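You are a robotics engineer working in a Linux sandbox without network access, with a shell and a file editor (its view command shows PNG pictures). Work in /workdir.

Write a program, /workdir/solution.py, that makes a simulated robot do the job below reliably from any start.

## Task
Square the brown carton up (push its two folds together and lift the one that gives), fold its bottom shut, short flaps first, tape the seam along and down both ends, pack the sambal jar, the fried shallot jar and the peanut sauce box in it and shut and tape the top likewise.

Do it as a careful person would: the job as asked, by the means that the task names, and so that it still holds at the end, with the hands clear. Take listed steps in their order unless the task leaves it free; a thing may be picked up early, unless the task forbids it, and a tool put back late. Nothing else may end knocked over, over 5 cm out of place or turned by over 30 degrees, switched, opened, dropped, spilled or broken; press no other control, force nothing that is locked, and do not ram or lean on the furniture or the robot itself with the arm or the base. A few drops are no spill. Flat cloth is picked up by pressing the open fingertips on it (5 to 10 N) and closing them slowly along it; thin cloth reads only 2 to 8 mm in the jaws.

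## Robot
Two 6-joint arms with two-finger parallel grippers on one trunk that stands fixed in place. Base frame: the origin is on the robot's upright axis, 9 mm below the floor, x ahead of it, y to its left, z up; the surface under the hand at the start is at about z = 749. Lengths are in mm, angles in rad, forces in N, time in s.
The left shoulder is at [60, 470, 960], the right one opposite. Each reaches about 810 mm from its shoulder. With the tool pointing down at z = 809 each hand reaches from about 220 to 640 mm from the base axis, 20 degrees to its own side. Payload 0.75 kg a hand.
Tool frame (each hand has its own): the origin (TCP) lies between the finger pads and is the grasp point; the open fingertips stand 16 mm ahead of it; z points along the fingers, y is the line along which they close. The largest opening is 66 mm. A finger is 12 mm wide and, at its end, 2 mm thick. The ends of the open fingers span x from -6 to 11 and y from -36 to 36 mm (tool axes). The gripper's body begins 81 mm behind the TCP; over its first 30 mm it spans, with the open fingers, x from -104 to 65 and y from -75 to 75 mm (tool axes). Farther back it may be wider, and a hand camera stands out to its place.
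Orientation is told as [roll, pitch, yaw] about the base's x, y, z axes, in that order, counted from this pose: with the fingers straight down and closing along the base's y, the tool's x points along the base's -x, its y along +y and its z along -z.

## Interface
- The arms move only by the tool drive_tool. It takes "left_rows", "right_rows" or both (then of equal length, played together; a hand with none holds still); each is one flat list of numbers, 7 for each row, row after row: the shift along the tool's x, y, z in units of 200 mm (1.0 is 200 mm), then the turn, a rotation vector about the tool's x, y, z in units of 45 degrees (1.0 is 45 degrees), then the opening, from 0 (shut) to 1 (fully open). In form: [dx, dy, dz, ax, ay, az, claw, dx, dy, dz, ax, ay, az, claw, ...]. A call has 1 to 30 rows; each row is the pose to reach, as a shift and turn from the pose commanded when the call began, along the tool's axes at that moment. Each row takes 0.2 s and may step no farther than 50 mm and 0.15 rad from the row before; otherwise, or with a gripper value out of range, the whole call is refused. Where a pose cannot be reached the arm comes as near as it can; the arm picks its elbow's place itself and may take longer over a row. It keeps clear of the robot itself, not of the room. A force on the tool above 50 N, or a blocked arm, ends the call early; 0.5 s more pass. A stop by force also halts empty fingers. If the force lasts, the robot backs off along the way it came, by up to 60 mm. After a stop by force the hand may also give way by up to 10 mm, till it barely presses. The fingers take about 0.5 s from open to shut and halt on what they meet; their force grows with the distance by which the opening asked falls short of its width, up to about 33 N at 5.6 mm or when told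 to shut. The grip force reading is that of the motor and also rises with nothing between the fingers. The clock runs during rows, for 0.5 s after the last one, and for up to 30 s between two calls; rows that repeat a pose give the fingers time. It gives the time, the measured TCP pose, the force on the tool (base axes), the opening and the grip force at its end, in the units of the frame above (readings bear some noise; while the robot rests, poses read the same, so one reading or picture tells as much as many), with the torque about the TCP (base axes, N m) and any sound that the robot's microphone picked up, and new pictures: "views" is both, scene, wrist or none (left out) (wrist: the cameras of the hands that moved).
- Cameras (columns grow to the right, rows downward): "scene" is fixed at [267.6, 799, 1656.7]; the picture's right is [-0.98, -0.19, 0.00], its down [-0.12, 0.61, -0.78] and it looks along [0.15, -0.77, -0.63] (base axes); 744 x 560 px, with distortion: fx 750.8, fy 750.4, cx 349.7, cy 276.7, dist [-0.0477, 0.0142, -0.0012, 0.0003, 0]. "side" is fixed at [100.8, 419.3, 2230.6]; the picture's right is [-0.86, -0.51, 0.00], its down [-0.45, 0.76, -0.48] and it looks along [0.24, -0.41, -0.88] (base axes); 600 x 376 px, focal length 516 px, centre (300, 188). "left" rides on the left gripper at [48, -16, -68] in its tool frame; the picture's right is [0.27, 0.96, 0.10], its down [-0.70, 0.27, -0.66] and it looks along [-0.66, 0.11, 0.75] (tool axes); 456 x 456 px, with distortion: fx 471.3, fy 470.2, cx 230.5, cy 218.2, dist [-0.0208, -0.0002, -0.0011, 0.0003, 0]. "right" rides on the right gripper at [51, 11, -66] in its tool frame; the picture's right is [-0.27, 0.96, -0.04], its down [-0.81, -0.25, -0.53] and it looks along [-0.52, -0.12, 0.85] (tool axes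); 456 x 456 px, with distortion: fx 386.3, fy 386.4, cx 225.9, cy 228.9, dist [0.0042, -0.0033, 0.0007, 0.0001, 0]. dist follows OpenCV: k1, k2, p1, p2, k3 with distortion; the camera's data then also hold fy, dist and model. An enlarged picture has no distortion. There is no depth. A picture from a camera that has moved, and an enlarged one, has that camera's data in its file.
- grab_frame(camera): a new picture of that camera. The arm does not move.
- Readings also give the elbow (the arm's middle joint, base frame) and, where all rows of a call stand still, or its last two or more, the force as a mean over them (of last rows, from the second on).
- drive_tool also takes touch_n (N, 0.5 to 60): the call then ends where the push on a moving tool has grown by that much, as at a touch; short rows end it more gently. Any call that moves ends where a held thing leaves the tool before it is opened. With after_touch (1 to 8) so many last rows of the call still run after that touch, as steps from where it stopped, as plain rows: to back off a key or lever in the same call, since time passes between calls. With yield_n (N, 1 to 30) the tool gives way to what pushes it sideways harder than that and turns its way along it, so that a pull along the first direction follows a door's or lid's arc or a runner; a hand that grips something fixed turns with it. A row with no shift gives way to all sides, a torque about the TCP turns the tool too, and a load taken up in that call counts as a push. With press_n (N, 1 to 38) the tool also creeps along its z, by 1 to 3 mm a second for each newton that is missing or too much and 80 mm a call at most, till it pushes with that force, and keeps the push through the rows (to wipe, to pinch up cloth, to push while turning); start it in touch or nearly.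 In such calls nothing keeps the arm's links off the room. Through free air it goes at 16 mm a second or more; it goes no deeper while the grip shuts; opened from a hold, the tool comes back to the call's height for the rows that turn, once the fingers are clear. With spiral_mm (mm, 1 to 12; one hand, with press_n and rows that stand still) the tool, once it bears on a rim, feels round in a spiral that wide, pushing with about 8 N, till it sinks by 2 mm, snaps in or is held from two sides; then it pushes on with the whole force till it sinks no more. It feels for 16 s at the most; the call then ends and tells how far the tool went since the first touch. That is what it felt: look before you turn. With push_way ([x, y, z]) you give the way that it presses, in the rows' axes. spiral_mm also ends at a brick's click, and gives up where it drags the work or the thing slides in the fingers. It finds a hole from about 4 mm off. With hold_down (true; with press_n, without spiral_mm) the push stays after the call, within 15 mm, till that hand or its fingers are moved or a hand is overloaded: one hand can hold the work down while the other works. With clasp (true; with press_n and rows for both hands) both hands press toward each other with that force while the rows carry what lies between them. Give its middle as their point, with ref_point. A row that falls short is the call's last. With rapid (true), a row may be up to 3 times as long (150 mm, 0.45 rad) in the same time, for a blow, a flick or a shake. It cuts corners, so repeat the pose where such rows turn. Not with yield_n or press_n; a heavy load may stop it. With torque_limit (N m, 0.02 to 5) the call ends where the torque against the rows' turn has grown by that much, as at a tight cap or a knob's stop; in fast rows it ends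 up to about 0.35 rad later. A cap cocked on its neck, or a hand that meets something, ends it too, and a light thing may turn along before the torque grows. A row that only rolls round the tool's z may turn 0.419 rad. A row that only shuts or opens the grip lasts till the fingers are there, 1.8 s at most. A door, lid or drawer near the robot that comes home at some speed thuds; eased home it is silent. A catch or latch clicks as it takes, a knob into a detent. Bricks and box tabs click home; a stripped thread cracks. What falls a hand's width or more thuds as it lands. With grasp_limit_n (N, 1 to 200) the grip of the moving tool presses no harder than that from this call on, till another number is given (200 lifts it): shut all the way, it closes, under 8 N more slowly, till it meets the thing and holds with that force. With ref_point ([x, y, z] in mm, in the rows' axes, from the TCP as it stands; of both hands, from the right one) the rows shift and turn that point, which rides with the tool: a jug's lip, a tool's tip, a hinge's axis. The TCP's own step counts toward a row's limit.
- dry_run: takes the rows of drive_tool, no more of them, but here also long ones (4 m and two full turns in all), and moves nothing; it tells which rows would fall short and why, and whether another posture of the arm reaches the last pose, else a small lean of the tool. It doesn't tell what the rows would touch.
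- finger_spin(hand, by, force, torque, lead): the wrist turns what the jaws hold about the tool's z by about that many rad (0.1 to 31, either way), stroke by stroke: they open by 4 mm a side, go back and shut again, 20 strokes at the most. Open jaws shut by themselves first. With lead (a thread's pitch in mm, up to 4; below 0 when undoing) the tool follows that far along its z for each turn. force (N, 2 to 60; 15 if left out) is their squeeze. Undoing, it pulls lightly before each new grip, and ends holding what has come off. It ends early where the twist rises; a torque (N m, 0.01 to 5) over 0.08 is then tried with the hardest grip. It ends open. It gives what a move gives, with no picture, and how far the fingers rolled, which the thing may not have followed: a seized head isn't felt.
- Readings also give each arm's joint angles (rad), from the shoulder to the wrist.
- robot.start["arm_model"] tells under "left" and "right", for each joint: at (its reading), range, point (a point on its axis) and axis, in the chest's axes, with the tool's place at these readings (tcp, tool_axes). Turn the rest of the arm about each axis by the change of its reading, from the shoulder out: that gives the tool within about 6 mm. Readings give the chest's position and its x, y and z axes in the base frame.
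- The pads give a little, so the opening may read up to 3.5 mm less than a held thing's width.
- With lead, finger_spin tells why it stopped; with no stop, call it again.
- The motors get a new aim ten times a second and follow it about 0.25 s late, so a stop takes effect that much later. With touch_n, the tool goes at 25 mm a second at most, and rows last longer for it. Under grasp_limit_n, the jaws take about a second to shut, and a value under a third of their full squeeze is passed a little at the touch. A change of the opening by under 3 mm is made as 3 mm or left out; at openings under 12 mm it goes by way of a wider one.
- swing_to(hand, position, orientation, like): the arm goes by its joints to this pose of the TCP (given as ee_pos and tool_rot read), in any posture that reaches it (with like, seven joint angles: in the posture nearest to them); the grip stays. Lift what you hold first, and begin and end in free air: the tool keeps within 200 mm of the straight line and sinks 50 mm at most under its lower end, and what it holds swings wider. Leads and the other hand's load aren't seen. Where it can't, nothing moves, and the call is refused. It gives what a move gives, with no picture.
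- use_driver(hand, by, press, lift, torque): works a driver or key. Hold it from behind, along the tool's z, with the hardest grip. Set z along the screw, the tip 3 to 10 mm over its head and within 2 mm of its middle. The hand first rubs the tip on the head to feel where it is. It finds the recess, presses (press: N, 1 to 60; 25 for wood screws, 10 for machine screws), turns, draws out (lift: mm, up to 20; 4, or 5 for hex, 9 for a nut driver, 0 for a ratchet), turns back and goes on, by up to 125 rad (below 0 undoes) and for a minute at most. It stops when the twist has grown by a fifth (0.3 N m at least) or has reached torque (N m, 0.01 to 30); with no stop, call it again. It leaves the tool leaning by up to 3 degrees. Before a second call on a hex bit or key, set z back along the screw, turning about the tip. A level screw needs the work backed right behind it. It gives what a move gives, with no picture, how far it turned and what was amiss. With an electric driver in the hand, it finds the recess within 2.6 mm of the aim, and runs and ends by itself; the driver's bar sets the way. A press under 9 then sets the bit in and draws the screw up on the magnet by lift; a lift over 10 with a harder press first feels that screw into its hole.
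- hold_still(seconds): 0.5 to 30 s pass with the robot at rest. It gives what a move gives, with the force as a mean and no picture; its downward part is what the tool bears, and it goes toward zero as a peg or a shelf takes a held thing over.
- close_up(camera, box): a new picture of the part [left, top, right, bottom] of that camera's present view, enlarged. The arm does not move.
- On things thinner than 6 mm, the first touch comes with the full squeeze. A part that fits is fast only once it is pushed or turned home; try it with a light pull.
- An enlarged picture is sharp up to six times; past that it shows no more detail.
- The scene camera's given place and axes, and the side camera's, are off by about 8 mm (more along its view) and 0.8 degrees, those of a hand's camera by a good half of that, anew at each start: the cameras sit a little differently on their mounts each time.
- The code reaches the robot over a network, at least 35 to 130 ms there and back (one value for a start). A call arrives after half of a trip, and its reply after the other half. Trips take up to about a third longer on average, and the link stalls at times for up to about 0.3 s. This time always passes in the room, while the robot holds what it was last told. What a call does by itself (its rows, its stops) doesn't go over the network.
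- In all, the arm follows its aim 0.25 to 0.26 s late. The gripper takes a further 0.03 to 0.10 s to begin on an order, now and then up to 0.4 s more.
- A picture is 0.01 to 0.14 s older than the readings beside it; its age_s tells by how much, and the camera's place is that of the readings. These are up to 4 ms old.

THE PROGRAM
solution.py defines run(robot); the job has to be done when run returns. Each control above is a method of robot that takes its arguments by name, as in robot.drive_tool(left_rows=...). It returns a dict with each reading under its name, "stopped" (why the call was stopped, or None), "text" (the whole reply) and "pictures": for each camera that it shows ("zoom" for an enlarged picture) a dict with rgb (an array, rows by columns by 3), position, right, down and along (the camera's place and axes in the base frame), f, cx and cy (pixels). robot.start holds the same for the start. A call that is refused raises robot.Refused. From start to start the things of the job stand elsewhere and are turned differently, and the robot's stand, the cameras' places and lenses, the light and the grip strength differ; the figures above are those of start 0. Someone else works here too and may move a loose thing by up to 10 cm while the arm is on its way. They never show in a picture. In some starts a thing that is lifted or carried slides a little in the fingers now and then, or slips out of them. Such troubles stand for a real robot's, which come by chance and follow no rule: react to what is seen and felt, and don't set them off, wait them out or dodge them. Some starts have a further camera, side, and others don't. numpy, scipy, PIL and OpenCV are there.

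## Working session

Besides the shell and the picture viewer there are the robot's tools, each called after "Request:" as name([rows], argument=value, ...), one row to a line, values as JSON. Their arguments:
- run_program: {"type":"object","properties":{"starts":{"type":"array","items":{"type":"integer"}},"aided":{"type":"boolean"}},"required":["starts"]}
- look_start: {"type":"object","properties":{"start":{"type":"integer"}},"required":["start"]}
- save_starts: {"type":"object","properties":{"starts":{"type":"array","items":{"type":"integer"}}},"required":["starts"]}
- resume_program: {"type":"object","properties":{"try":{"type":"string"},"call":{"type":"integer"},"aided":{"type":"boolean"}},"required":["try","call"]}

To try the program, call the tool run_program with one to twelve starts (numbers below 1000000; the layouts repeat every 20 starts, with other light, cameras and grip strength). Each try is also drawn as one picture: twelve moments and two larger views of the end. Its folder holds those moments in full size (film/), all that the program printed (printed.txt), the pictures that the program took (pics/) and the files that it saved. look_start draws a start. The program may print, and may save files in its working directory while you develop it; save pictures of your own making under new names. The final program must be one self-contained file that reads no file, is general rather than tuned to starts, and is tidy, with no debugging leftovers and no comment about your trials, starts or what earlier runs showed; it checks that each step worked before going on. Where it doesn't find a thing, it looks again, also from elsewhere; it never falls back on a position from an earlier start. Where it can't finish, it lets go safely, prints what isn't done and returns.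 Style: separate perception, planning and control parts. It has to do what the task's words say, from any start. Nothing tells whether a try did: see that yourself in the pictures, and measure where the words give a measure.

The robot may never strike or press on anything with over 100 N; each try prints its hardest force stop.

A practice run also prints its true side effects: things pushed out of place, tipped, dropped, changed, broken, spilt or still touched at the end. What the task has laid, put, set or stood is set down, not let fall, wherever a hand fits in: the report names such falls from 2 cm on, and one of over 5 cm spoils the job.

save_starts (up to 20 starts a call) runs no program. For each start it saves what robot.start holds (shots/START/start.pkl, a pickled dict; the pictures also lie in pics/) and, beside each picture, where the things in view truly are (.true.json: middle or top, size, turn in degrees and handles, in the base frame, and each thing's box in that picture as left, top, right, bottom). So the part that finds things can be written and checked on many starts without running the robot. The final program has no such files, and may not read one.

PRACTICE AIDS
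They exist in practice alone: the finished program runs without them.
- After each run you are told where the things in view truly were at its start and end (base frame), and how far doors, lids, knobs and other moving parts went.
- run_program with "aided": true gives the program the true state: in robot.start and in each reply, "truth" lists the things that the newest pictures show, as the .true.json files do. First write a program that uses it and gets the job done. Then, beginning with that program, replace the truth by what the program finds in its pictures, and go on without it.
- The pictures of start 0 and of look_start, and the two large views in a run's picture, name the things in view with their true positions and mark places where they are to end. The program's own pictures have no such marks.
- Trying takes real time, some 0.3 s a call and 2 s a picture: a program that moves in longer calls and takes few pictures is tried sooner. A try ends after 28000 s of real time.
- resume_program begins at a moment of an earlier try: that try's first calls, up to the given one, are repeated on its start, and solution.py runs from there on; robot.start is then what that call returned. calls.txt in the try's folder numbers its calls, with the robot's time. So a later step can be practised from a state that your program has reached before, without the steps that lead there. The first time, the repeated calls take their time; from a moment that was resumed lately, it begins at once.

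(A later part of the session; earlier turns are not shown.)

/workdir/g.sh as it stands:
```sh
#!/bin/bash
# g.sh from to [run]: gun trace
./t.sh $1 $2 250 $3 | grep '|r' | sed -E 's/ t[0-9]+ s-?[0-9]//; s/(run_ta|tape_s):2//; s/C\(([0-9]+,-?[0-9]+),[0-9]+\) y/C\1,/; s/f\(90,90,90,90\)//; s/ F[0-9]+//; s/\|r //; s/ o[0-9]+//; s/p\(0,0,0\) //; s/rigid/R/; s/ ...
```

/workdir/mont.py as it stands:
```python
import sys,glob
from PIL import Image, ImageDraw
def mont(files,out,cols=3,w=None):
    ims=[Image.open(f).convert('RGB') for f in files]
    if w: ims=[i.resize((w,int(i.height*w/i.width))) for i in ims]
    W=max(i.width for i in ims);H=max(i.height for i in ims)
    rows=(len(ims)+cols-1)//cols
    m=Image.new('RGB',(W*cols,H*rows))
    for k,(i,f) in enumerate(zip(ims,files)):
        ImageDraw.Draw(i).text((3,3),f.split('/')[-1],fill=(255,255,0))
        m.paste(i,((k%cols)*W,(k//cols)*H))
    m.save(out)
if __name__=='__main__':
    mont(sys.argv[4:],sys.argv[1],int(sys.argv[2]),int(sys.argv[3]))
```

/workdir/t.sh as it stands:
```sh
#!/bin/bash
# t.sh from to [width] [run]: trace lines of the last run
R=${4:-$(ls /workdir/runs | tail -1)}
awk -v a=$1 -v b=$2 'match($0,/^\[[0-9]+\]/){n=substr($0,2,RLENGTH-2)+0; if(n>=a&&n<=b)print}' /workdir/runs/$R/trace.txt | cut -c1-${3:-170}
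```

```bash
cd /workdir && cat src/c_control.py; ./g.sh 300 372 075_start102
```

```text
# ======================================================================================
# Control
# ======================================================================================

class Stopped(Trouble):
    """The robot ended a move by itself."""


@dataclass
class Drive:
    """What one arm has been told."""
    goal: np.ndarray                 # the joint readings wished for
    sent: np.ndarray                 # the pose last commanded
    claw: float = 1.
    way: np.ndarray = field(default_factory=lambda: np.zeros(6))     # each joint's last direction
    trim: np.ndarray = field(default_factory=lambda: np.zeros(6))    # learned from its lag
    push: np.ndarray = field(default_factory=lambda: np.zeros(3))    # force, in N
    point: tuple = (0, 0, FINGERTIP)                                 # where on the tool it acts
    load: tuple = (0., (0, 0, 0))
    held: np.ndarray = None          # spheres that cover what it holds, in the tool's frame
    width: float = 0.                # of what it holds
    twist: float = 0.


class Rig:
    """Drives both arms along joint paths, making up for their friction and sag."""

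    ROW_TIME, MAX_ROWS = .2, 30
    PRY = (0, 3.5, 6.5, 12), rad([0, 14, 21, 28])      # how far the fingers part as a bar turns between them

    def __init__(self, robot):
        self.robot = robot
        self.reading, self.sounds = robot.start, ""
        self.arms = {h: Arm(h, robot.start) for h in HANDS}
        self.drives = {h: Drive(self.joints(h), self.arms[h].read_pose(self.reading), self.opening(h) / OPENING)
                       for h in HANDS}

    def joints(self, hand):
        return self.arms[hand].read_joints(self.reading)

    def tool(self, hand):
        return self.arms[hand].tool(self.joints(hand))

    def tips(self, hand):
        return apply(self.tool(hand), FINGERTIP * UP)

    def goal(self, hand):
        return self.arms[hand].tool(self.drives[hand].goal)

    def lag(self, hand):
        """How far the tool is from where it is wished."""
        return self.tips(hand) - apply(self.goal(hand), FINGERTIP * UP)

    def opening(self, hand):
        return float(np.clip(self.reading[hand + "_opening"], 0, OPENING))

    def wait(self, seconds):
        self.reading = self.robot.hold_still(seconds=seconds)

    def _command(self, hand, q):
        """The pose to command so that the joints come to read q."""
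        arm, drive = self.arms[hand], self.drives[hand]
        step = q - drive.goal
        drive.way = np.clip(drive.way + step / .002, -1, 1)
        drive.trim = drive.trim * np.exp(-np.abs(step).max() / .6)
        drive.goal = q
        torque = arm.weight_torque(q, drive.load)
        ahead = drive.way * (arm.FRICTION + arm.LOAD_FRICTION * np.abs(torque)) - arm.SAG * torque + drive.trim
        if drive.push.any():
            ahead += arm.levers(q, drive.point) @ drive.push / arm.STIFFNESS
        return arm.tool(np.clip(q + ahead, arm.low + .003, arm.high - .003), ideal=True)

    def _send(self, rows, **options):
        """Play rows of (pose, claw) for each hand, splitting steps and calls that are too long."""
        played = {h: [(self.drives[h].sent, None)] for h in rows}
        for row in zip(*rows.values()):
            last = [played[h][-1][0] for h in rows]
            parts = 1 + int(max(max(np.divide(gap(a, b), (48, .145))) for a, (b, _) in zip(last, row)))
            for hand, a, (b, claw) in zip(rows, last, row):
                played[hand] += [(blend(a, b, (i + 1) / parts), claw) for i in range(parts)]
        count = len(next(iter(played.values()))) - 1
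        for chunk in np.array_split(np.arange(1, count + 1), -(-count // self.MAX_ROWS)):
            arguments = {}
            for hand in rows:
                back, flat = inv(self.drives[hand].sent), []
                for pose, claw in (played[hand][i] for i in chunk):
                    step = back @ pose
                    flat += [*(step[:3, 3] / 200), *(logm(step[:3, :3]) / rad(45)), claw]
                    self.drives[hand].sent, self.drives[hand].claw = pose, claw
                arguments[hand + "_rows"] = [float(v) for v in flat]
            self.reading = self.robot.drive_tool(**arguments, **options)
            self.sounds += str(self.reading.get("heard") or "")
            short = [line for line in self.reading["text"].splitlines() if "out of reach" in line]
            if self.reading["stopped"] or short:
                for hand in rows:
                    self.restart(hand, known=bool(self.reading["stopped"]))
                raise Stopped(self.reading["stopped"] or short[0])

    def restart(self, hand, known=False):
        """Go on from where an arm has come to rest; unless its commanded pose is known to be that, command it anew."""
        arm, drive = self.arms[hand], self.drives[hand]
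        drive.goal, drive.sent = self.joints(hand), arm.read_pose(self.reading)
        drive.way, drive.trim, drive.push = np.zeros(6), np.zeros(6), np.zeros(3)
        if not known:
            self.swing(hand, drive.goal)

    def swing(self, hand, q):
        """Take an arm by its joints to a posture close by; tells whether the robot did."""
        drive = self.drives[hand]
        before, pose = drive.goal, self._command(hand, q)
        try:
            self.reading = self.robot.swing_to(
                hand=hand, position=pose[:3, 3].tolist(), like=np.insert(q * self.arms[hand].sign, 2, 0).tolist(),
                orientation=Rotation.from_matrix(pose[:3, :3] @ TOOL_DOWN).as_euler("xyz").tolist())
        except self.robot.Refused:
            drive.goal = before
            return False
        drive.sent = pose
        if self.reading["stopped"]:
            self.restart(hand, known=True)
            raise Stopped(self.reading["stopped"])
        return True

    def traverse(self, hand, path, speed):
        """Follow a joint path through free air. Rows cannot take the wrist through straight, so there it swings."""
        bent = np.flatnonzero(np.abs(path[:, 4]) > .16)
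        bent = np.unique(np.r_[0, bent, len(path) - 1])
        first = 0
        for a, b in itertools.pairwise(bent):
            if b > a + 1 or path[a, 4] * path[b, 4] < 0:
                if a > first:
                    self.play({hand: path[first:a + 1]}, speed)
                first = b if self.swing(hand, path[b]) else a
        if first < len(path) - 1:
            self.play({hand: path[first:]}, speed)

    def play(self, paths, speed=150., push=None, opening=None, **options):
        """Move along joint paths (of equal length if both hands move), starting and ending gently.

        On the way, the force with which a hand pushes changes to the one given for it in push,
        and the fingers go to the opening, if one is given.
        """
        effort = 0
        for hand, path in paths.items():
            poses = self.arms[hand].tool(path)
            distance, angle = gap(poses[:-1], poses[1:])
            turn = np.maximum(angle, .6 * np.abs(np.diff(path, axis=0)).max(1))
            effort = np.maximum(effort, np.maximum(distance / speed, turn / min(.65, speed / 180)))
        clock = np.r_[0, np.cumsum(effort + 1e-6)]
        forces = {h: (self.drives[h].push, (push or {}).get(h, self.drives[h].push)) for h in paths}
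        count = int(np.ceil(max(clock[-1] / self.ROW_TIME, *(norm(b - a) / 4 for a, b in forces.values())))) + 2
        pace = np.minimum(np.minimum(np.arange(1, count + 1), np.arange(count, 0, -1)), 3)
        times = np.cumsum(pace) / pace.sum() * clock[-1]
        rows = {h: [] for h in paths}
        for hand, path in paths.items():
            samples = np.array([np.interp(times, clock, column) for column in np.transpose(path)]).T
            drive = self.drives[hand]
            claws = np.interp(times, clock[[0, -1]], (drive.claw, drive.claw if opening is None else opening / OPENING))
            for q, drive.push, claw in zip(samples, np.linspace(*forces[hand], count + 1)[1:], claws):
                rows[hand].append((self._command(hand, q), claw))
        self._send(rows, **options)

    def lines(self, ways):
        """Joint paths of equal length that take each hand straight through its poses."""
        legs = {h: [self.drives[h].goal[None]] for h in ways}
        for poses in zip(*ways.values(), strict=True):
            found = [self.arms[h].follow(legs[h][-1][-1], [pose]) for h, pose in zip(ways, poses)]
            for hand, path in zip(ways, found):
                require(path is not None, f"a way of the {hand} hand is out of its reach", OutOfReach)
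            share = np.linspace(0, 1, max(map(len, found)))[1:]
            for hand, path in zip(ways, found):
                legs[hand].append(np.array([np.interp(share, np.linspace(0, 1, len(path)), c) for c in path.T]).T)
        return {h: np.concatenate(leg) for h, leg in legs.items()}

    def move(self, ways, speed=100., settle=False, **options):
        """Take each hand straight to a pose, or through a list of poses."""
        self.play(self.lines({h: w if isinstance(w, list) else [w] for h, w in ways.items()}), speed, **options)
        if settle:
            self.settle(*ways)

    def move_by(self, hand, step, speed=100., **options):
        self.move({hand: shift(step) @ self.goal(hand)}, speed, **options)

    def press(self, forces):
        """Change the force with which hands push, where they are."""
        self.play({h: np.array([self.drives[h].goal] * 2) for h in forces}, push=forces)

    def settle(self, *hands, within=1.2):
        """In free air, work off what the joints still lag."""
        for _ in range(4):
            rows = {}
            for hand in hands:
                drive = self.drives[hand]
                distance, angle = gap(self.tool(hand), self.goal(hand))
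                if max(distance, 150 * angle) > within:
                    lag = drive.goal - self.joints(hand)
                    off = np.abs(lag) > .0012
                    drive.trim = np.clip(drive.trim + .85 * lag * off, -.05, .05)
                    drive.way = np.where(off, np.sign(lag), drive.way)
                    rows[hand] = [(self._command(hand, drive.goal), drive.claw)] * 2
            if not rows:
                return
            self._send(rows)

    def relax(self, *hands):
        self.press({hand: np.zeros(3) for hand in hands})

    def _fingers(self, hand, opening, force, rows):
        self._send({hand: [(self.drives[hand].sent, opening / OPENING)] * rows}, grasp_limit_n=force)

    def open(self, hand, opening):
        if abs(opening - self.drives[hand].claw * OPENING) > 1:
            self._fingers(hand, opening, 200, 4)

    def grip(self, hand, force=200):
        """Shut the fingers with at most a force; gives the width of what they hold."""
        self._fingers(hand, 0, force, 8)
        return self.opening(hand)

    def take(self, hand, spheres, mass, balance, point):
        """From now on a hand bears a thing: its spheres, mass, centre of mass and the point at which it pushes."""
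        drive, back = self.drives[hand], inv(self.goal(hand))
        drive.held = np.c_[apply(back, spheres[:, :3]), spheres[:, 3]]
        drive.load, drive.point, drive.width = (mass, apply(back, balance)), apply(back, point), self.opening(hand)

    def holds(self, hand):
        return self.drives[hand].held is not None and self.opening(hand) > self.drives[hand].width - 8

    def twist(self, hand):
        """How far a held thing has given way about the tool's z, as told by how far it pries the fingers apart."""
        drive, R = self.drives[hand], self.tool(hand)[:3, :3]
        mass, balance = drive.load
        pushed, weighed = np.cross(drive.point, -drive.push @ R)[2], np.cross(balance, -9.81 * mass * UP @ R)[2]
        way = pushed if abs(pushed) > 300 else drive.twist if abs(drive.twist) > .04 else pushed + weighed
        drive.twist = np.sign(way) * np.interp(self.opening(hand) - drive.width, *self.PRY)
        return drive.twist

    def release(self, hand, opening):
        drive = self.drives[hand]
        drive.held, drive.load, drive.point = None, Drive.load, Drive.point
        self.relax(hand)
        self.open(hand, opening)
[300] 719 C409,-62,-64  e(2,-3,-2) tw0 R(132,-13,49) T(133,-5,32) tw(0,3) 
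[301] 719 C409,-62,-64  e(1,-1,-3) tw0 R(94,-12,79) T(95,-3,62) tw(0,4) 
[302] 719 C409,-62,-64  e(-2,0,-1) tw0 R(91,-15,82) T(91,-6,64) tw(0,4) 
[303] 719 C409,-62,-64  e(1,-1,-1) tw0 R(93,-12,81) T(91,-2,64) tw(-1,4) 
[304] 719 C409,-62,-64  e(1,0,-2) tw0 R(92,-12,81) T(90,-1,64) tw(-1,4) 
[305] 719 C409,-62,-64  e(-1,1,2) tw0 R(92,-11,83) T(89,-2,67) tw(-1,4) 
[306] 720 C409,-62,-64  e(0,2,8) tw0 R(91,-9,79) T(88,2,62) tw(-1,4) 
[307] 720 C409,-62,-64  e(0,1,8) p(0,0,-7) tw0 R(92,-8,78) T(89,2,62) tw(-1,4) rip
[308] 720 C409,-62,-64  e(4,-2,8) p(0,0,-7) tw0 R(77,-7,79) T(74,2,62) tw(-1,3) rip
[309] 720 C409,-62,-64  e(5,-3,8) p(0,0,-7) tw0 R(59,-6,79) T(56,4,62) tw(-1,4) rip
[310] 720 C409,-62,-64  e(4,-3,8) p(0,0,-7) tw0 R(38,-7,79) T(34,2,62) tw(-1,3) rip
[311] 720 C409,-62,-64  e(4,-3,8) p(0,0,-7) tw0 R(17,-7,79) T(16,3,62) tw(-1,4) rip
[318] 727 C409,-62,-64  e(5,-3,8) p(0,0,-7) tw0 R(-5,-5,79) T(-7,5,62) tw(-1,3) rip
[319] 727 C409,-62,-64  e(5,-3,8) p(0,0,-7) tw0 R(-5,-5,79) T(-7,5,62) tw(-1,3) 
[320] 727 C409,-62,-64  e(5,-4,8) p(0,0,-7) tw0 R(-23,-6,79) T(-25,5,62) tw(-1,4) rip
[321] 727 C409,-62,-64  e(4,-3,8) p(0,0,-7) tw0 R(-44,-6,79) T(-45,3,62) tw(-1,3) rip
[322] 727 C409,-62,-64  e(5,-4,9) p(0,0,-7) tw0 R(-63,-5,79) T(-64,5,62) tw(-1,4) rip
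[323] 727 C409,-62,-64  e(5,-3,9) p(0,0,-7) tw0 R(-83,-6,79) T(-86,5,62) tw(-1,4) rip
[324] 728 C409,-62,-64  e(-1,-1,2) tw0 R(-94,-13,86) T(-96,-1,69) tw(-1,4) 
[325] 728 C409,-62,-64  e(1,0,-4) tw0 R(-131,-13,42) T(-119,-2,29) tw(-1,4) 
[326] 728 C409,-62,-64  e(0,1,-1) tw0 R(-132,-12,46) T(-120,-1,32) tw(-1,4) 
[327] 728 C409,-62,-64  e(0,-2,1) tw0 R(-131,-14,47) T(-119,-2,34) tw(-1,4) 
[328] 728 C409,-62,-64  e(-1,2,-1) tw0 R(-133,-12,45) T(-122,-1,31) tw(-1,4) 
[329] 728 C409,-62,-64  e(0,0,1) tw0 R(-132,-13,47) T(-120,-1,34) tw(-1,4) 
[330] 729 C409,-62,-64  e(-3,3,1) tw0 R(-127,-13,45) T(-117,-2,31) tw(-1,4) 
[331] 729 C409,-62,-64  e(11,-5,2) p(2,-4,0) tw8 R(-111,-7,49) T(-117,2,17) tw(-9,3) 
[332] 729 C409,-62,-64  e(11,-6,2) p(2,-4,0) tw16 R(-96,-8,68) T(-118,4,13) tw(-17,3) 
[333] 729 C410,-63,-64  e(11,-5,2) p(2,-5,0) tw22 R(-86,-8,86) T(-118,3,11) tw(-24,3) rip
[334] 731 C410,-65,-64  e(4,-1,3) p(2,-5,0) tw23 R(-87,-10,70) T(-117,2,-11) tw(-25,4) rip
[335] 734 C410,-65,-63  e(1,0,0) p(2,-4,0) tw23 R(-77,-12,66) T(-116,-2,-13) tw(-26,3) 
[336] 734 C410,-65,-63  e(0,0,2) p(2,-4,0) tw23 R(-69,-12,62) T(-118,-1,-13) tw(-26,4) snap
[337] 737 C410,-65,-63  e(0,0,-2) tw22 R(-74,-12,51) T(-125,1,-11) tw(-23,4) 
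[338] 737 C410,-65,-63  e(0,1,-2) tw21 R(-78,-12,47) T(-130,0,-12) tw(-23,4) 
[339] 738 C410,-65,-63  e(2,0,-6) tw20 R(-94,-11,163) T(-144,-1,111) tw(-21,4) 
[340] 652 C410,-65,-63  e(0,1,1) tw0 R(355,-184,-7) T(393,-176,-25) tw(-1,10) 
[341] 653 C410,-65,-63  e(10,46,59) tw-0 R(430,-128,-3) T(463,-110,-13) tw(-2,8) 
[342] 653 C410,-65,-63  e(2,-1,1) tw-0 R(480,-155,-87) T(487,-134,-90) tw(-2,0) 
[343] leave_:2609 C410,-65,-63  e(2,-1,2) 
[344] leave_:2609 C410,-65,-63  e(1,-2,2) 
[345] leave_:2611 C410,-65,-63  e(-1,1,0) 
[348] C408,-62,-64  e(-1,1,0) 
[349] C408,-62,-64  e(-1,1,1) 
[355] C379,126,-98  e(-1,0,-1) 
[361] C271,80,-56  e(0,0,0) 
[367] C468,38,-177  e(0,0,0) 
[371] back_o:2339 C468,38,-177  |l e(1,-1,-2) e(0,0,0) p(0,0,0) o66 
```

View /workdir/runs/075_start102/film.png

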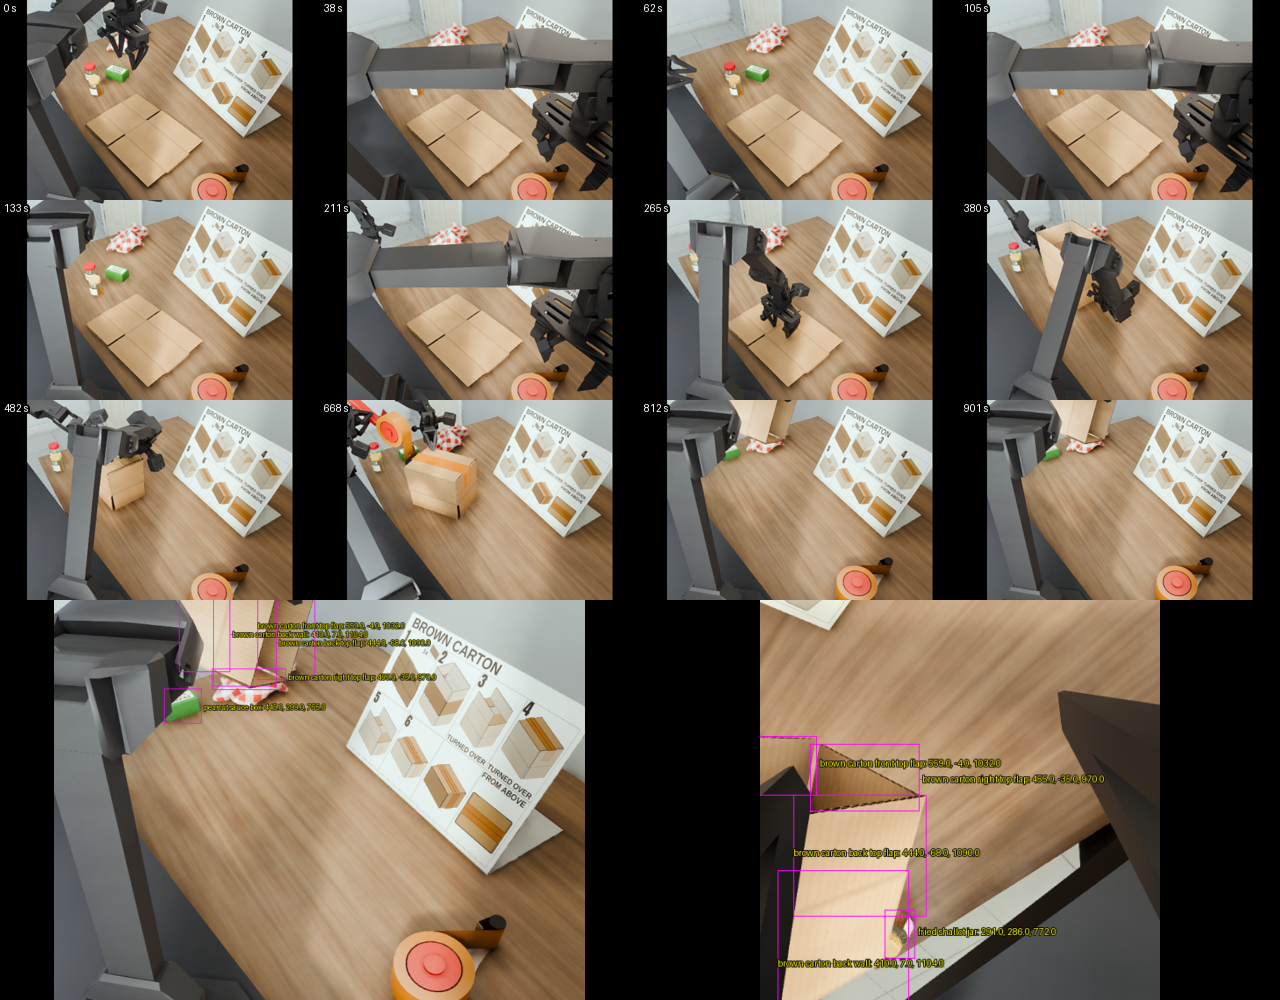

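```bash
cd /workdir && ./t.sh 311 356 150 075_start102 | grep -v "rigid" ; grep roller runs/075_start1*/see.txt | cut -c1-100; sed -n '312,350p' runs/075_start102/calls.txt | cut -c1-100 | head -5; ls runs/075_start102/pics | grep png | tail -28 | tr '\n' ' '; ls runs/075_start102/film
```

```text
[343] leave_:2609 C(410,-65,855) y-63 t0 s0 f(90,90,90,90) |r e(2,-1,2) p(0,0,0) o22 
[344] leave_:2609 C(410,-65,855) y-63 t0 s0 f(90,90,90,90) |r e(1,-2,2) p(0,0,0) o44 
[345] leave_:2611 C(410,-65,855) y-63 t0 s0 f(90,90,90,90) |r e(-1,1,0) p(0,0,0) o44 
[346] tape_s:2655 C(409,-65,855) y-64 t0 s0 f(90,90,90,90) |l e(0,-2,-3) p(0,0,0) o0 
[347] tape_s:2656 C(408,-62,925) y-64 t1 s0 f(90,90,90,90) |l e(-1,-1,-2) p(0,0,0) o0 
[348] C(408,-62,925) y-64 t1 s0 f(90,90,90,90) |r e(-1,1,0) p(0,0,0) o44 
[349] C(408,-62,925) y-64 t1 s0 f(90,90,90,90) |r e(-1,1,1) p(0,0,0) o66 
[352] C(347,118,964) y-98 t60 s0 f(90,90,90,90) |l e(0,0,-1) p(0,0,0) o0 
[353] C(379,126,961) y-98 t60 s0 f(90,90,90,90) |l e(-1,0,-1) p(0,0,0) o66 
[355] C(379,126,961) y-98 t60 s0 f(90,90,90,90) |r e(-1,0,-1) p(0,0,0) o66 
runs/075_start102/see.txt:  [288] roller [  7.   0. -16.] (7,-4,-11)
runs/075_start106/see.txt:  [296] roller None (-20,4,-84)
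runs/075_start106/see.txt:  [379] roller [ 0.  0. -6.] (-3,-1,-4)
runs/075_start106/see.txt:  [740] roller [ 1.  0. -5.] (-3,-2,-4)
runs/075_start108/see.txt:  [363] roller [1. 0. 3.] (0,-8,2)
runs/075_start108/see.txt:  [692] roller [-19.   0.   0.] (0,-6,0)
runs/075_start108/see.txt:  [756] roller [-13.   0.   4.] (5,-6,2)
runs/075_start108/see.txt:  [820] roller [-12.   0.  -5.] (6,-7,-8)
runs/075_start108/see.txt:  [887] roller [-19.   0.   2.] (0,-4,0)
runs/075_start110/see.txt:  [292] roller [-1.  0. -1.] (-2,-2,-2)
runs/075_start110/see.txt:  [608] roller [-1.  0.  2.] (-2,-1,0)
runs/075_start112/see.txt:  [283] roller [-1.  0.  1.] (-1,1,-1)
runs/075_start112/see.txt:  [646] roller [ -5.   0. -21.] (-5,1,-12)
runs/075_start112/see.txt:  [715] roller [0. 0. 1.] (-1,-1,1)
runs/075_start113/see.txt:  [336] roller [5. 0. 1.] (2,-1,-5)
runs/075_start113/see.txt:  [640] roller [3. 0. 1.] (-1,-4,-4)
runs/075_start114/see.txt:  [367] roller [-1.  0.  2.] (-2,-1,1)
runs/075_start114/see.txt:  [690] roller [0. 0. 3.] (-1,-1,2)
runs/075_start117/see.txt:  [353] roller [5. 0. 1.] (5,-4,-9)
runs/075_start117/see.txt:  [698] roller [ 1.  0. -1.] (1,-3,-10)
312 641.2 s drive_tool
313 643.1 s drive_tool
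314 644.9 s drive_tool
315 648.2 s drive_tool
316 650.3 s drive_tool
395_right.png 396_zoom.png 399_left.png 401_right.png 402_zoom.png 403_zoom.png 406_left.png 408_right.png 409_zoom.png 410_zoom.png 412_left.png 414_right.png 415_zoom.png 416_zoom.png 422_left.png 424_right.png 425_zoom.png 426_zoom.png 428_left.png 430_right.png 431_zoom.png 432_zoom.png 435_left.png 437_right.png 438_zoom.png 439_zoom.png 440_scene.png 441_side.png 00_0s.png
01_38s.png
02_62s.png
03_105s.png
04_133s.png
05_211s.png
06_265s.png
07_380s.png
08_482s.png
09_668s.png
10_812s.png
11_901s.png
```

```bash
cd /workdir && for R in $(ls runs | grep -E "^07[015]_"); do echo -n "$R: "; L=$(grep -n 'rig.press({"left": -15 \* UP})' runs/$R/solution.py | tail -1 | cut -d: -f1); grep -E "run_ta:($L|$((L-1))) " runs/$R/trace.txt | grep -oE "\|l e\([-0-9,]+\)" | sed 's/|l e//' | tr '\n' ' '; echo; done; ls runs/075_start102/pics | grep png | sed -n '60,110p' | tr '\n' ' '
```

```text
070_start13: (0,0,1) (0,0,-4) (-1,0,-1) (0,0,-4) (1,1,0) (0,1,-4) 
070_start17: (0,0,1) (0,0,-4) 
070_start18: (-2,0,-1) (-3,0,-4) (0,-1,0) (0,0,-4) 
070_start19: (0,-1,0) (-1,0,-4) (0,0,0) (0,0,-4) 
070_start20: (1,0,0) (-1,0,-6) (0,0,1) (-1,1,-7) 
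070_start27: (0,0,0) (0,0,-2) 
070_start31: (0,-1,1) (0,0,-3) 
070_start32: (1,1,-1) (1,1,-4) (1,0,1) (1,1,-3) 
070_start4: (0,1,0) (-1,1,-3) 
070_start6: (0,1,-1) (0,1,-4) (0,0,0) (-1,1,-4) (1,0,-1) (1,0,-4) 
071_start21: (2,-1,0) (2,-1,-2) (1,0,1) (0,0,-2) 
071_start22: (0,0,-1) (0,0,-5) (1,0,0) (0,1,-4) 
071_start30: (1,-2,0) (1,-2,-3) (-1,-1,0) (-1,0,-2) 
071_start31: (-1,-1,-2) (-2,-1,-4) (0,-1,0) (0,-1,-4) 
071_start35: (-1,0,2) (-1,0,-4) (0,-1,0) (0,0,-4) 
071_start4: (0,0,1) (-1,0,-3) (0,1,0) (-1,0,-2) 
071_start45: (3,0,2) (2,1,-4) (1,0,0) (0,0,-4) 
071_start48: (0,0,0) (0,0,-1) (0,-1,1) (0,-1,-1) 
071_start49: 
071_start54: (0,1,-1) (1,1,-2) (1,1,1) (1,1,-2) 
071_start63: (0,0,0) (0,0,-2) (-1,0,0) (0,0,-2) 
071_start76: (0,0,1) (0,1,-3) (0,0,0) (0,0,-3) 
075_start100: 
075_start101: 
075_start102: (0,0,0) (0,0,-3) 
075_start103: 
075_start105: 
075_start106: (1,1,0) (0,1,-4) (0,0,0) (-1,0,-3) 
075_start108: (2,0,0) (1,0,-3) 
075_start110: (-1,0,0) (-1,0,-2) (0,0,0) (0,0,-2) 
075_start112: (0,0,-1) (0,0,-4) (0,1,0) (0,1,-3) 
075_start113: (1,0,0) (1,0,-3) (1,0,1) (1,0,-3) 
075_start114: (1,0,0) (1,-1,-1) (0,-1,0) (1,-1,-2) 
075_start117: (1,1,1) (1,1,-3) (1,1,-2) (0,1,-3) 
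223_zoom.png 231_left.png 232_right.png 233_zoom.png 274_left.png 278_right.png 279_zoom.png 280_zoom.png 288_left.png 289_right.png 290_zoom.png 303_left.png 306_right.png 307_zoom.png 308_zoom.png 313_right.png 320_left.png 321_zoom.png 322_zoom.png 330_left.png 395_right.png 396_zoom.png 399_left.png 401_right.png 402_zoom.png 403_zoom.png 406_left.png 408_right.png 409_zoom.png 410_zoom.png 412_left.png 414_right.png 415_zoom.png 416_zoom.png 422_left.png 424_right.png 425_zoom.png 426_zoom.png 428_left.png 430_right.png 431_zoom.png 432_zoom.png 435_left.png 437_right.png 438_zoom.png 439_zoom.png 440_scene.png 441_side.png 
```

```bash
cd /workdir && P=runs/075_start102/pics; python3 mont.py tmp/v.png 3 520 $P/399_left.png $P/401_right.png $P/403_zoom.png $P/412_left.png $P/414_right.png $P/416_zoom.png
```

```text
(no output)
```

View /workdir/tmp/v.png

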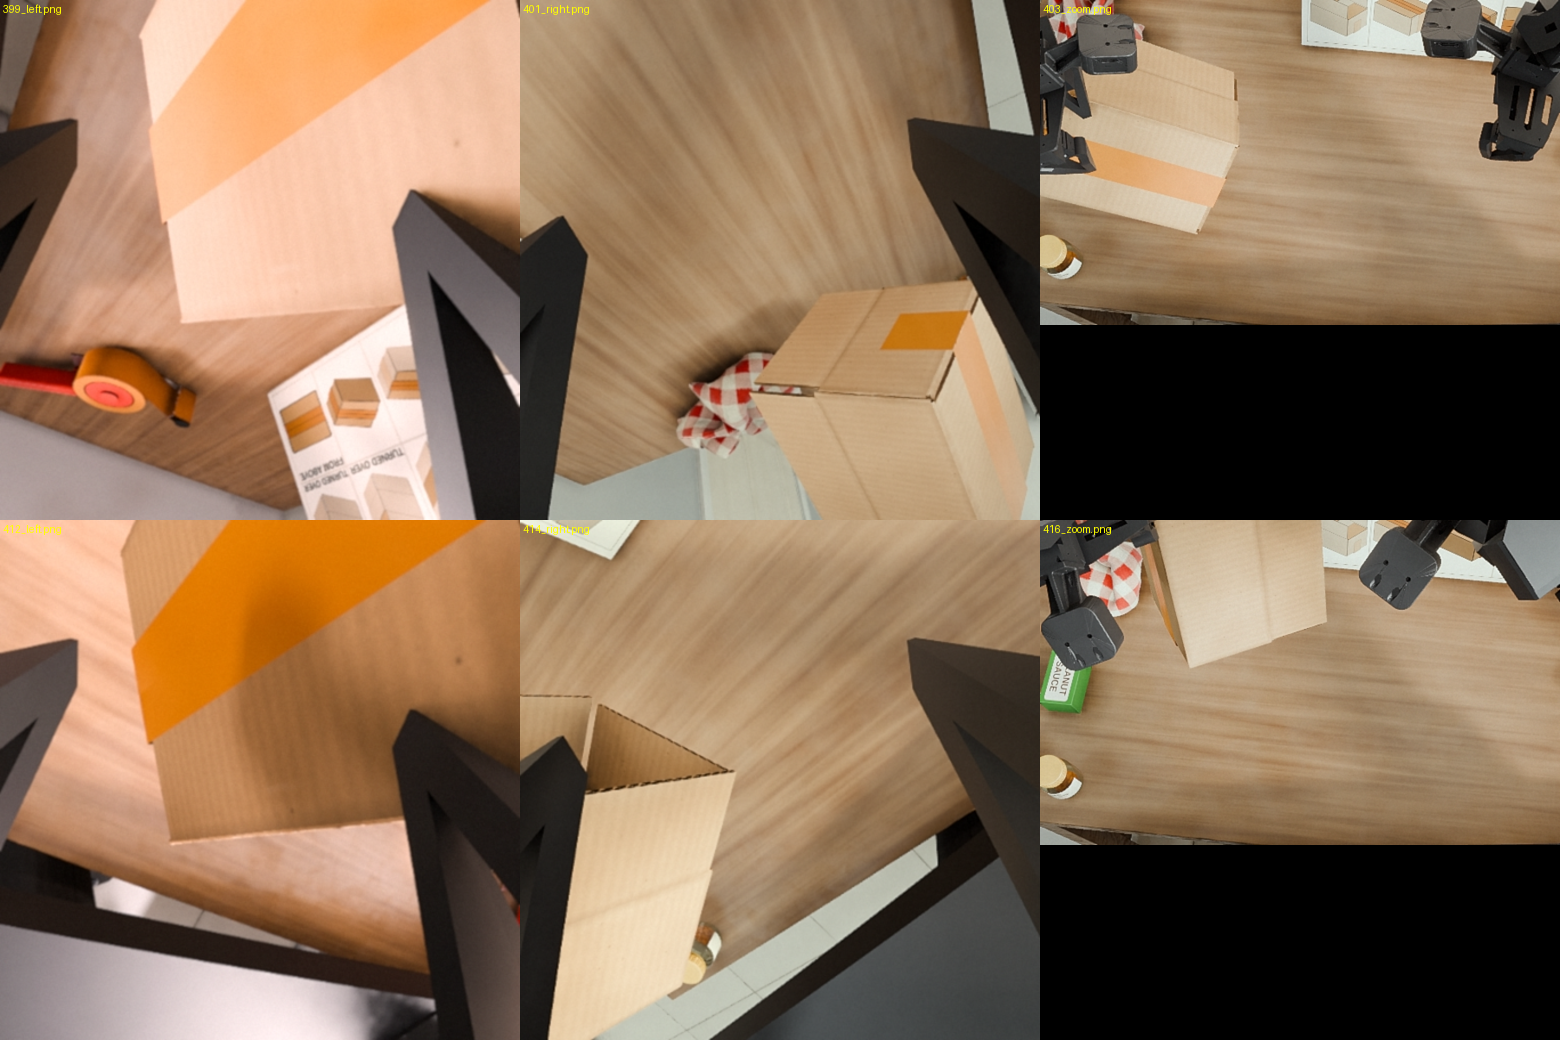

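```bash
cd /workdir && ls runs | grep -E "^06[89]"; for R in $(ls runs | grep -E "^06[9]"); do echo == $R; cut -c1-220 runs/$R/log.txt | head -30; done; R=$(ls runs | grep -E "^069" | head -1); tail -42 runs/$R/solution.py | cut -c1-260 | grep -v "^ *$" | tail -28; grep -A4 "^def steadying_pose" runs/067_start15/solution.py runs/068_*/solution.py | cut -c1-200 | head -12
```

```text
068_start15
069_start15
== 069_start15
C(412,-62,861) y-64 t0 s0 f(90,90,90,90)
64 0 12 [-70.1  56.1  49.8] [-70.1  56.1  49.8] C(412,-62,861) y-64 t0 s0 f(90,90,90,90)
64 0 17 [-69.9  56.5  49.8] [-69.9  56.6  49.8] C(411,-63,861) y-64 t0 s0 f(90,90,90,90)
60 8 12 [-70.6  56.2  53.5] [-70.8  56.1  53.3] C(411,-62,861) y-64 t0 s0 f(90,90,90,90)
60 8 17 [-70.2  55.1  52.5] [-69.9  55.3  52.4] C(412,-57,872) y-64 t6 s0 f(90,90,90,90)
rock 12.000000000000002 C(410,-66,889) y-64 t7 s0 f(90,90,90,90)
rock -24.000000000000004 C(414,-56,873) y-64 t6 s0 f(90,90,90,90)
rock -20.0 C(417,-51,861) y-63 t0 s0 f(90,90,90,90)
def fetch(path,robot=None):
    u=Un(open(path,'rb')); u.robot=robot; return u.load()
GOODS=('fried shallot jar','sambal jar','peanut sauce box')
def things(tap):
    return ' '.join(f"{n.split()[-2][:4]}{ints(t['centre'])}t{t['tilt']}" for n,t in tap.truth.items() if n in GOODS+('red tape gun',))
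def _vget(s): return {k:v for k,v in vars(s).items() if k not in('colour','room','cache')}|{'clear':np.packbits(s.room>0,1)}
def _vset(s,d):
    clear=np.unpackbits(d.pop('clear'),1)[:,:d['rgb'].shape[1]]; T=d['told']
    View.__init__(s,dict(rgb=d['rgb'],f=1,cx=1,cy=1,right=T[:3,0],down=T[:3,1],along=T[:3,2],position=T[:3,3]),d['camera']); vars(s).update(d); s.set_clear(clear)
View.__getstate__=_vget; View.__setstate__=_vset
RESUME=None; STOP=None
def run(robot):
    tap=Tap(robot); job,i,tap.n,T=fetch('/workdir/runs/067_start15/fail.pkl',tap); tap.n=309; rig=tap.rig=job.rig; rig.reading=robot.start
    rig.drives['left'].claw=0; rig.drives['left'].held=None; rig.drives['right'].claw=0
    rig.restart('left'); rig.restart('right'); rig.move_by('right',60*UP+60*tap.K.pose[:3,0],60); print(cstate(tap))
    def pose(h,tilt,sp,x=-70,y=56): return tap.K.pose@tips_at(vec(x,y,53.6+h),aim(lean(along(rad(-50)),rad(tilt)),x=-UP))@spin(2,rad(sp))
    for tilt,sp,o,forces in ((64,270,0,(12,17)),(60,270,8,(12,17)),(60,270,0,(8,12,14,17,20))):
        rig.open('left',o); P=pose(o*.43,tilt,sp)
        for f in forces:
            rig.move({'left':shift(14*UP)@P},40,settle=True); rig.move({'left':P},40); rig.press({'left':-f*UP}); z=[apply(inv(tap.K.pose),rig.tips('left'))]
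            rig.wait(30); z.append(apply(inv(tap.K.pose),rig.tips('left'))); rig.relax('left'); rig.move({'left':shift(18*UP)@P},40)
            print(tilt,o,f,*z,cstate(tap))
            if tap.K.pose[2,3]>864: break
        else: continue
        break
    for step in (rad(12),rad(-24),rad(-20)):
        if tap.K.pose[2,3]<864: break
        P=about(apply(P,16*UP),step*P[:3,0])@P; rig.move({'left':shift(-3*UP)@P},40); rig.move({'left':shift(18*UP)@P},40); print('rock',deg(step),cstate(tap))
runs/067_start15/solution.py:def steadying_pose(carton, height):
runs/067_start15/solution.py-    """The shut left hand on the carton's far edge, beside the gun's way."""
runs/067_start15/solution.py-    R = aim(lean(along(rad(-50)), rad(60)), x=-UP)
runs/067_start15/solution.py-    return carton.pose @ tips_at(vec(-70, 56 + height / 2, 53.6 + height), R) @ spin(2, rad(270))
runs/067_start15/solution.py-
--
runs/068_start15/solution.py:def steadying_pose(carton, height):
runs/068_start15/solution.py-    """The shut left hand on the carton's far edge, beside the gun's way."""
runs/068_start15/solution.py-    R = aim(lean(along(rad(-50)), rad(60)), x=-UP)
runs/068_start15/solution.py-    return carton.pose @ tips_at(vec(-70, 56 + height / 2, 53.6 + height), R) @ spin(2, rad(270))
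runs/068_start15/solution.py-
```

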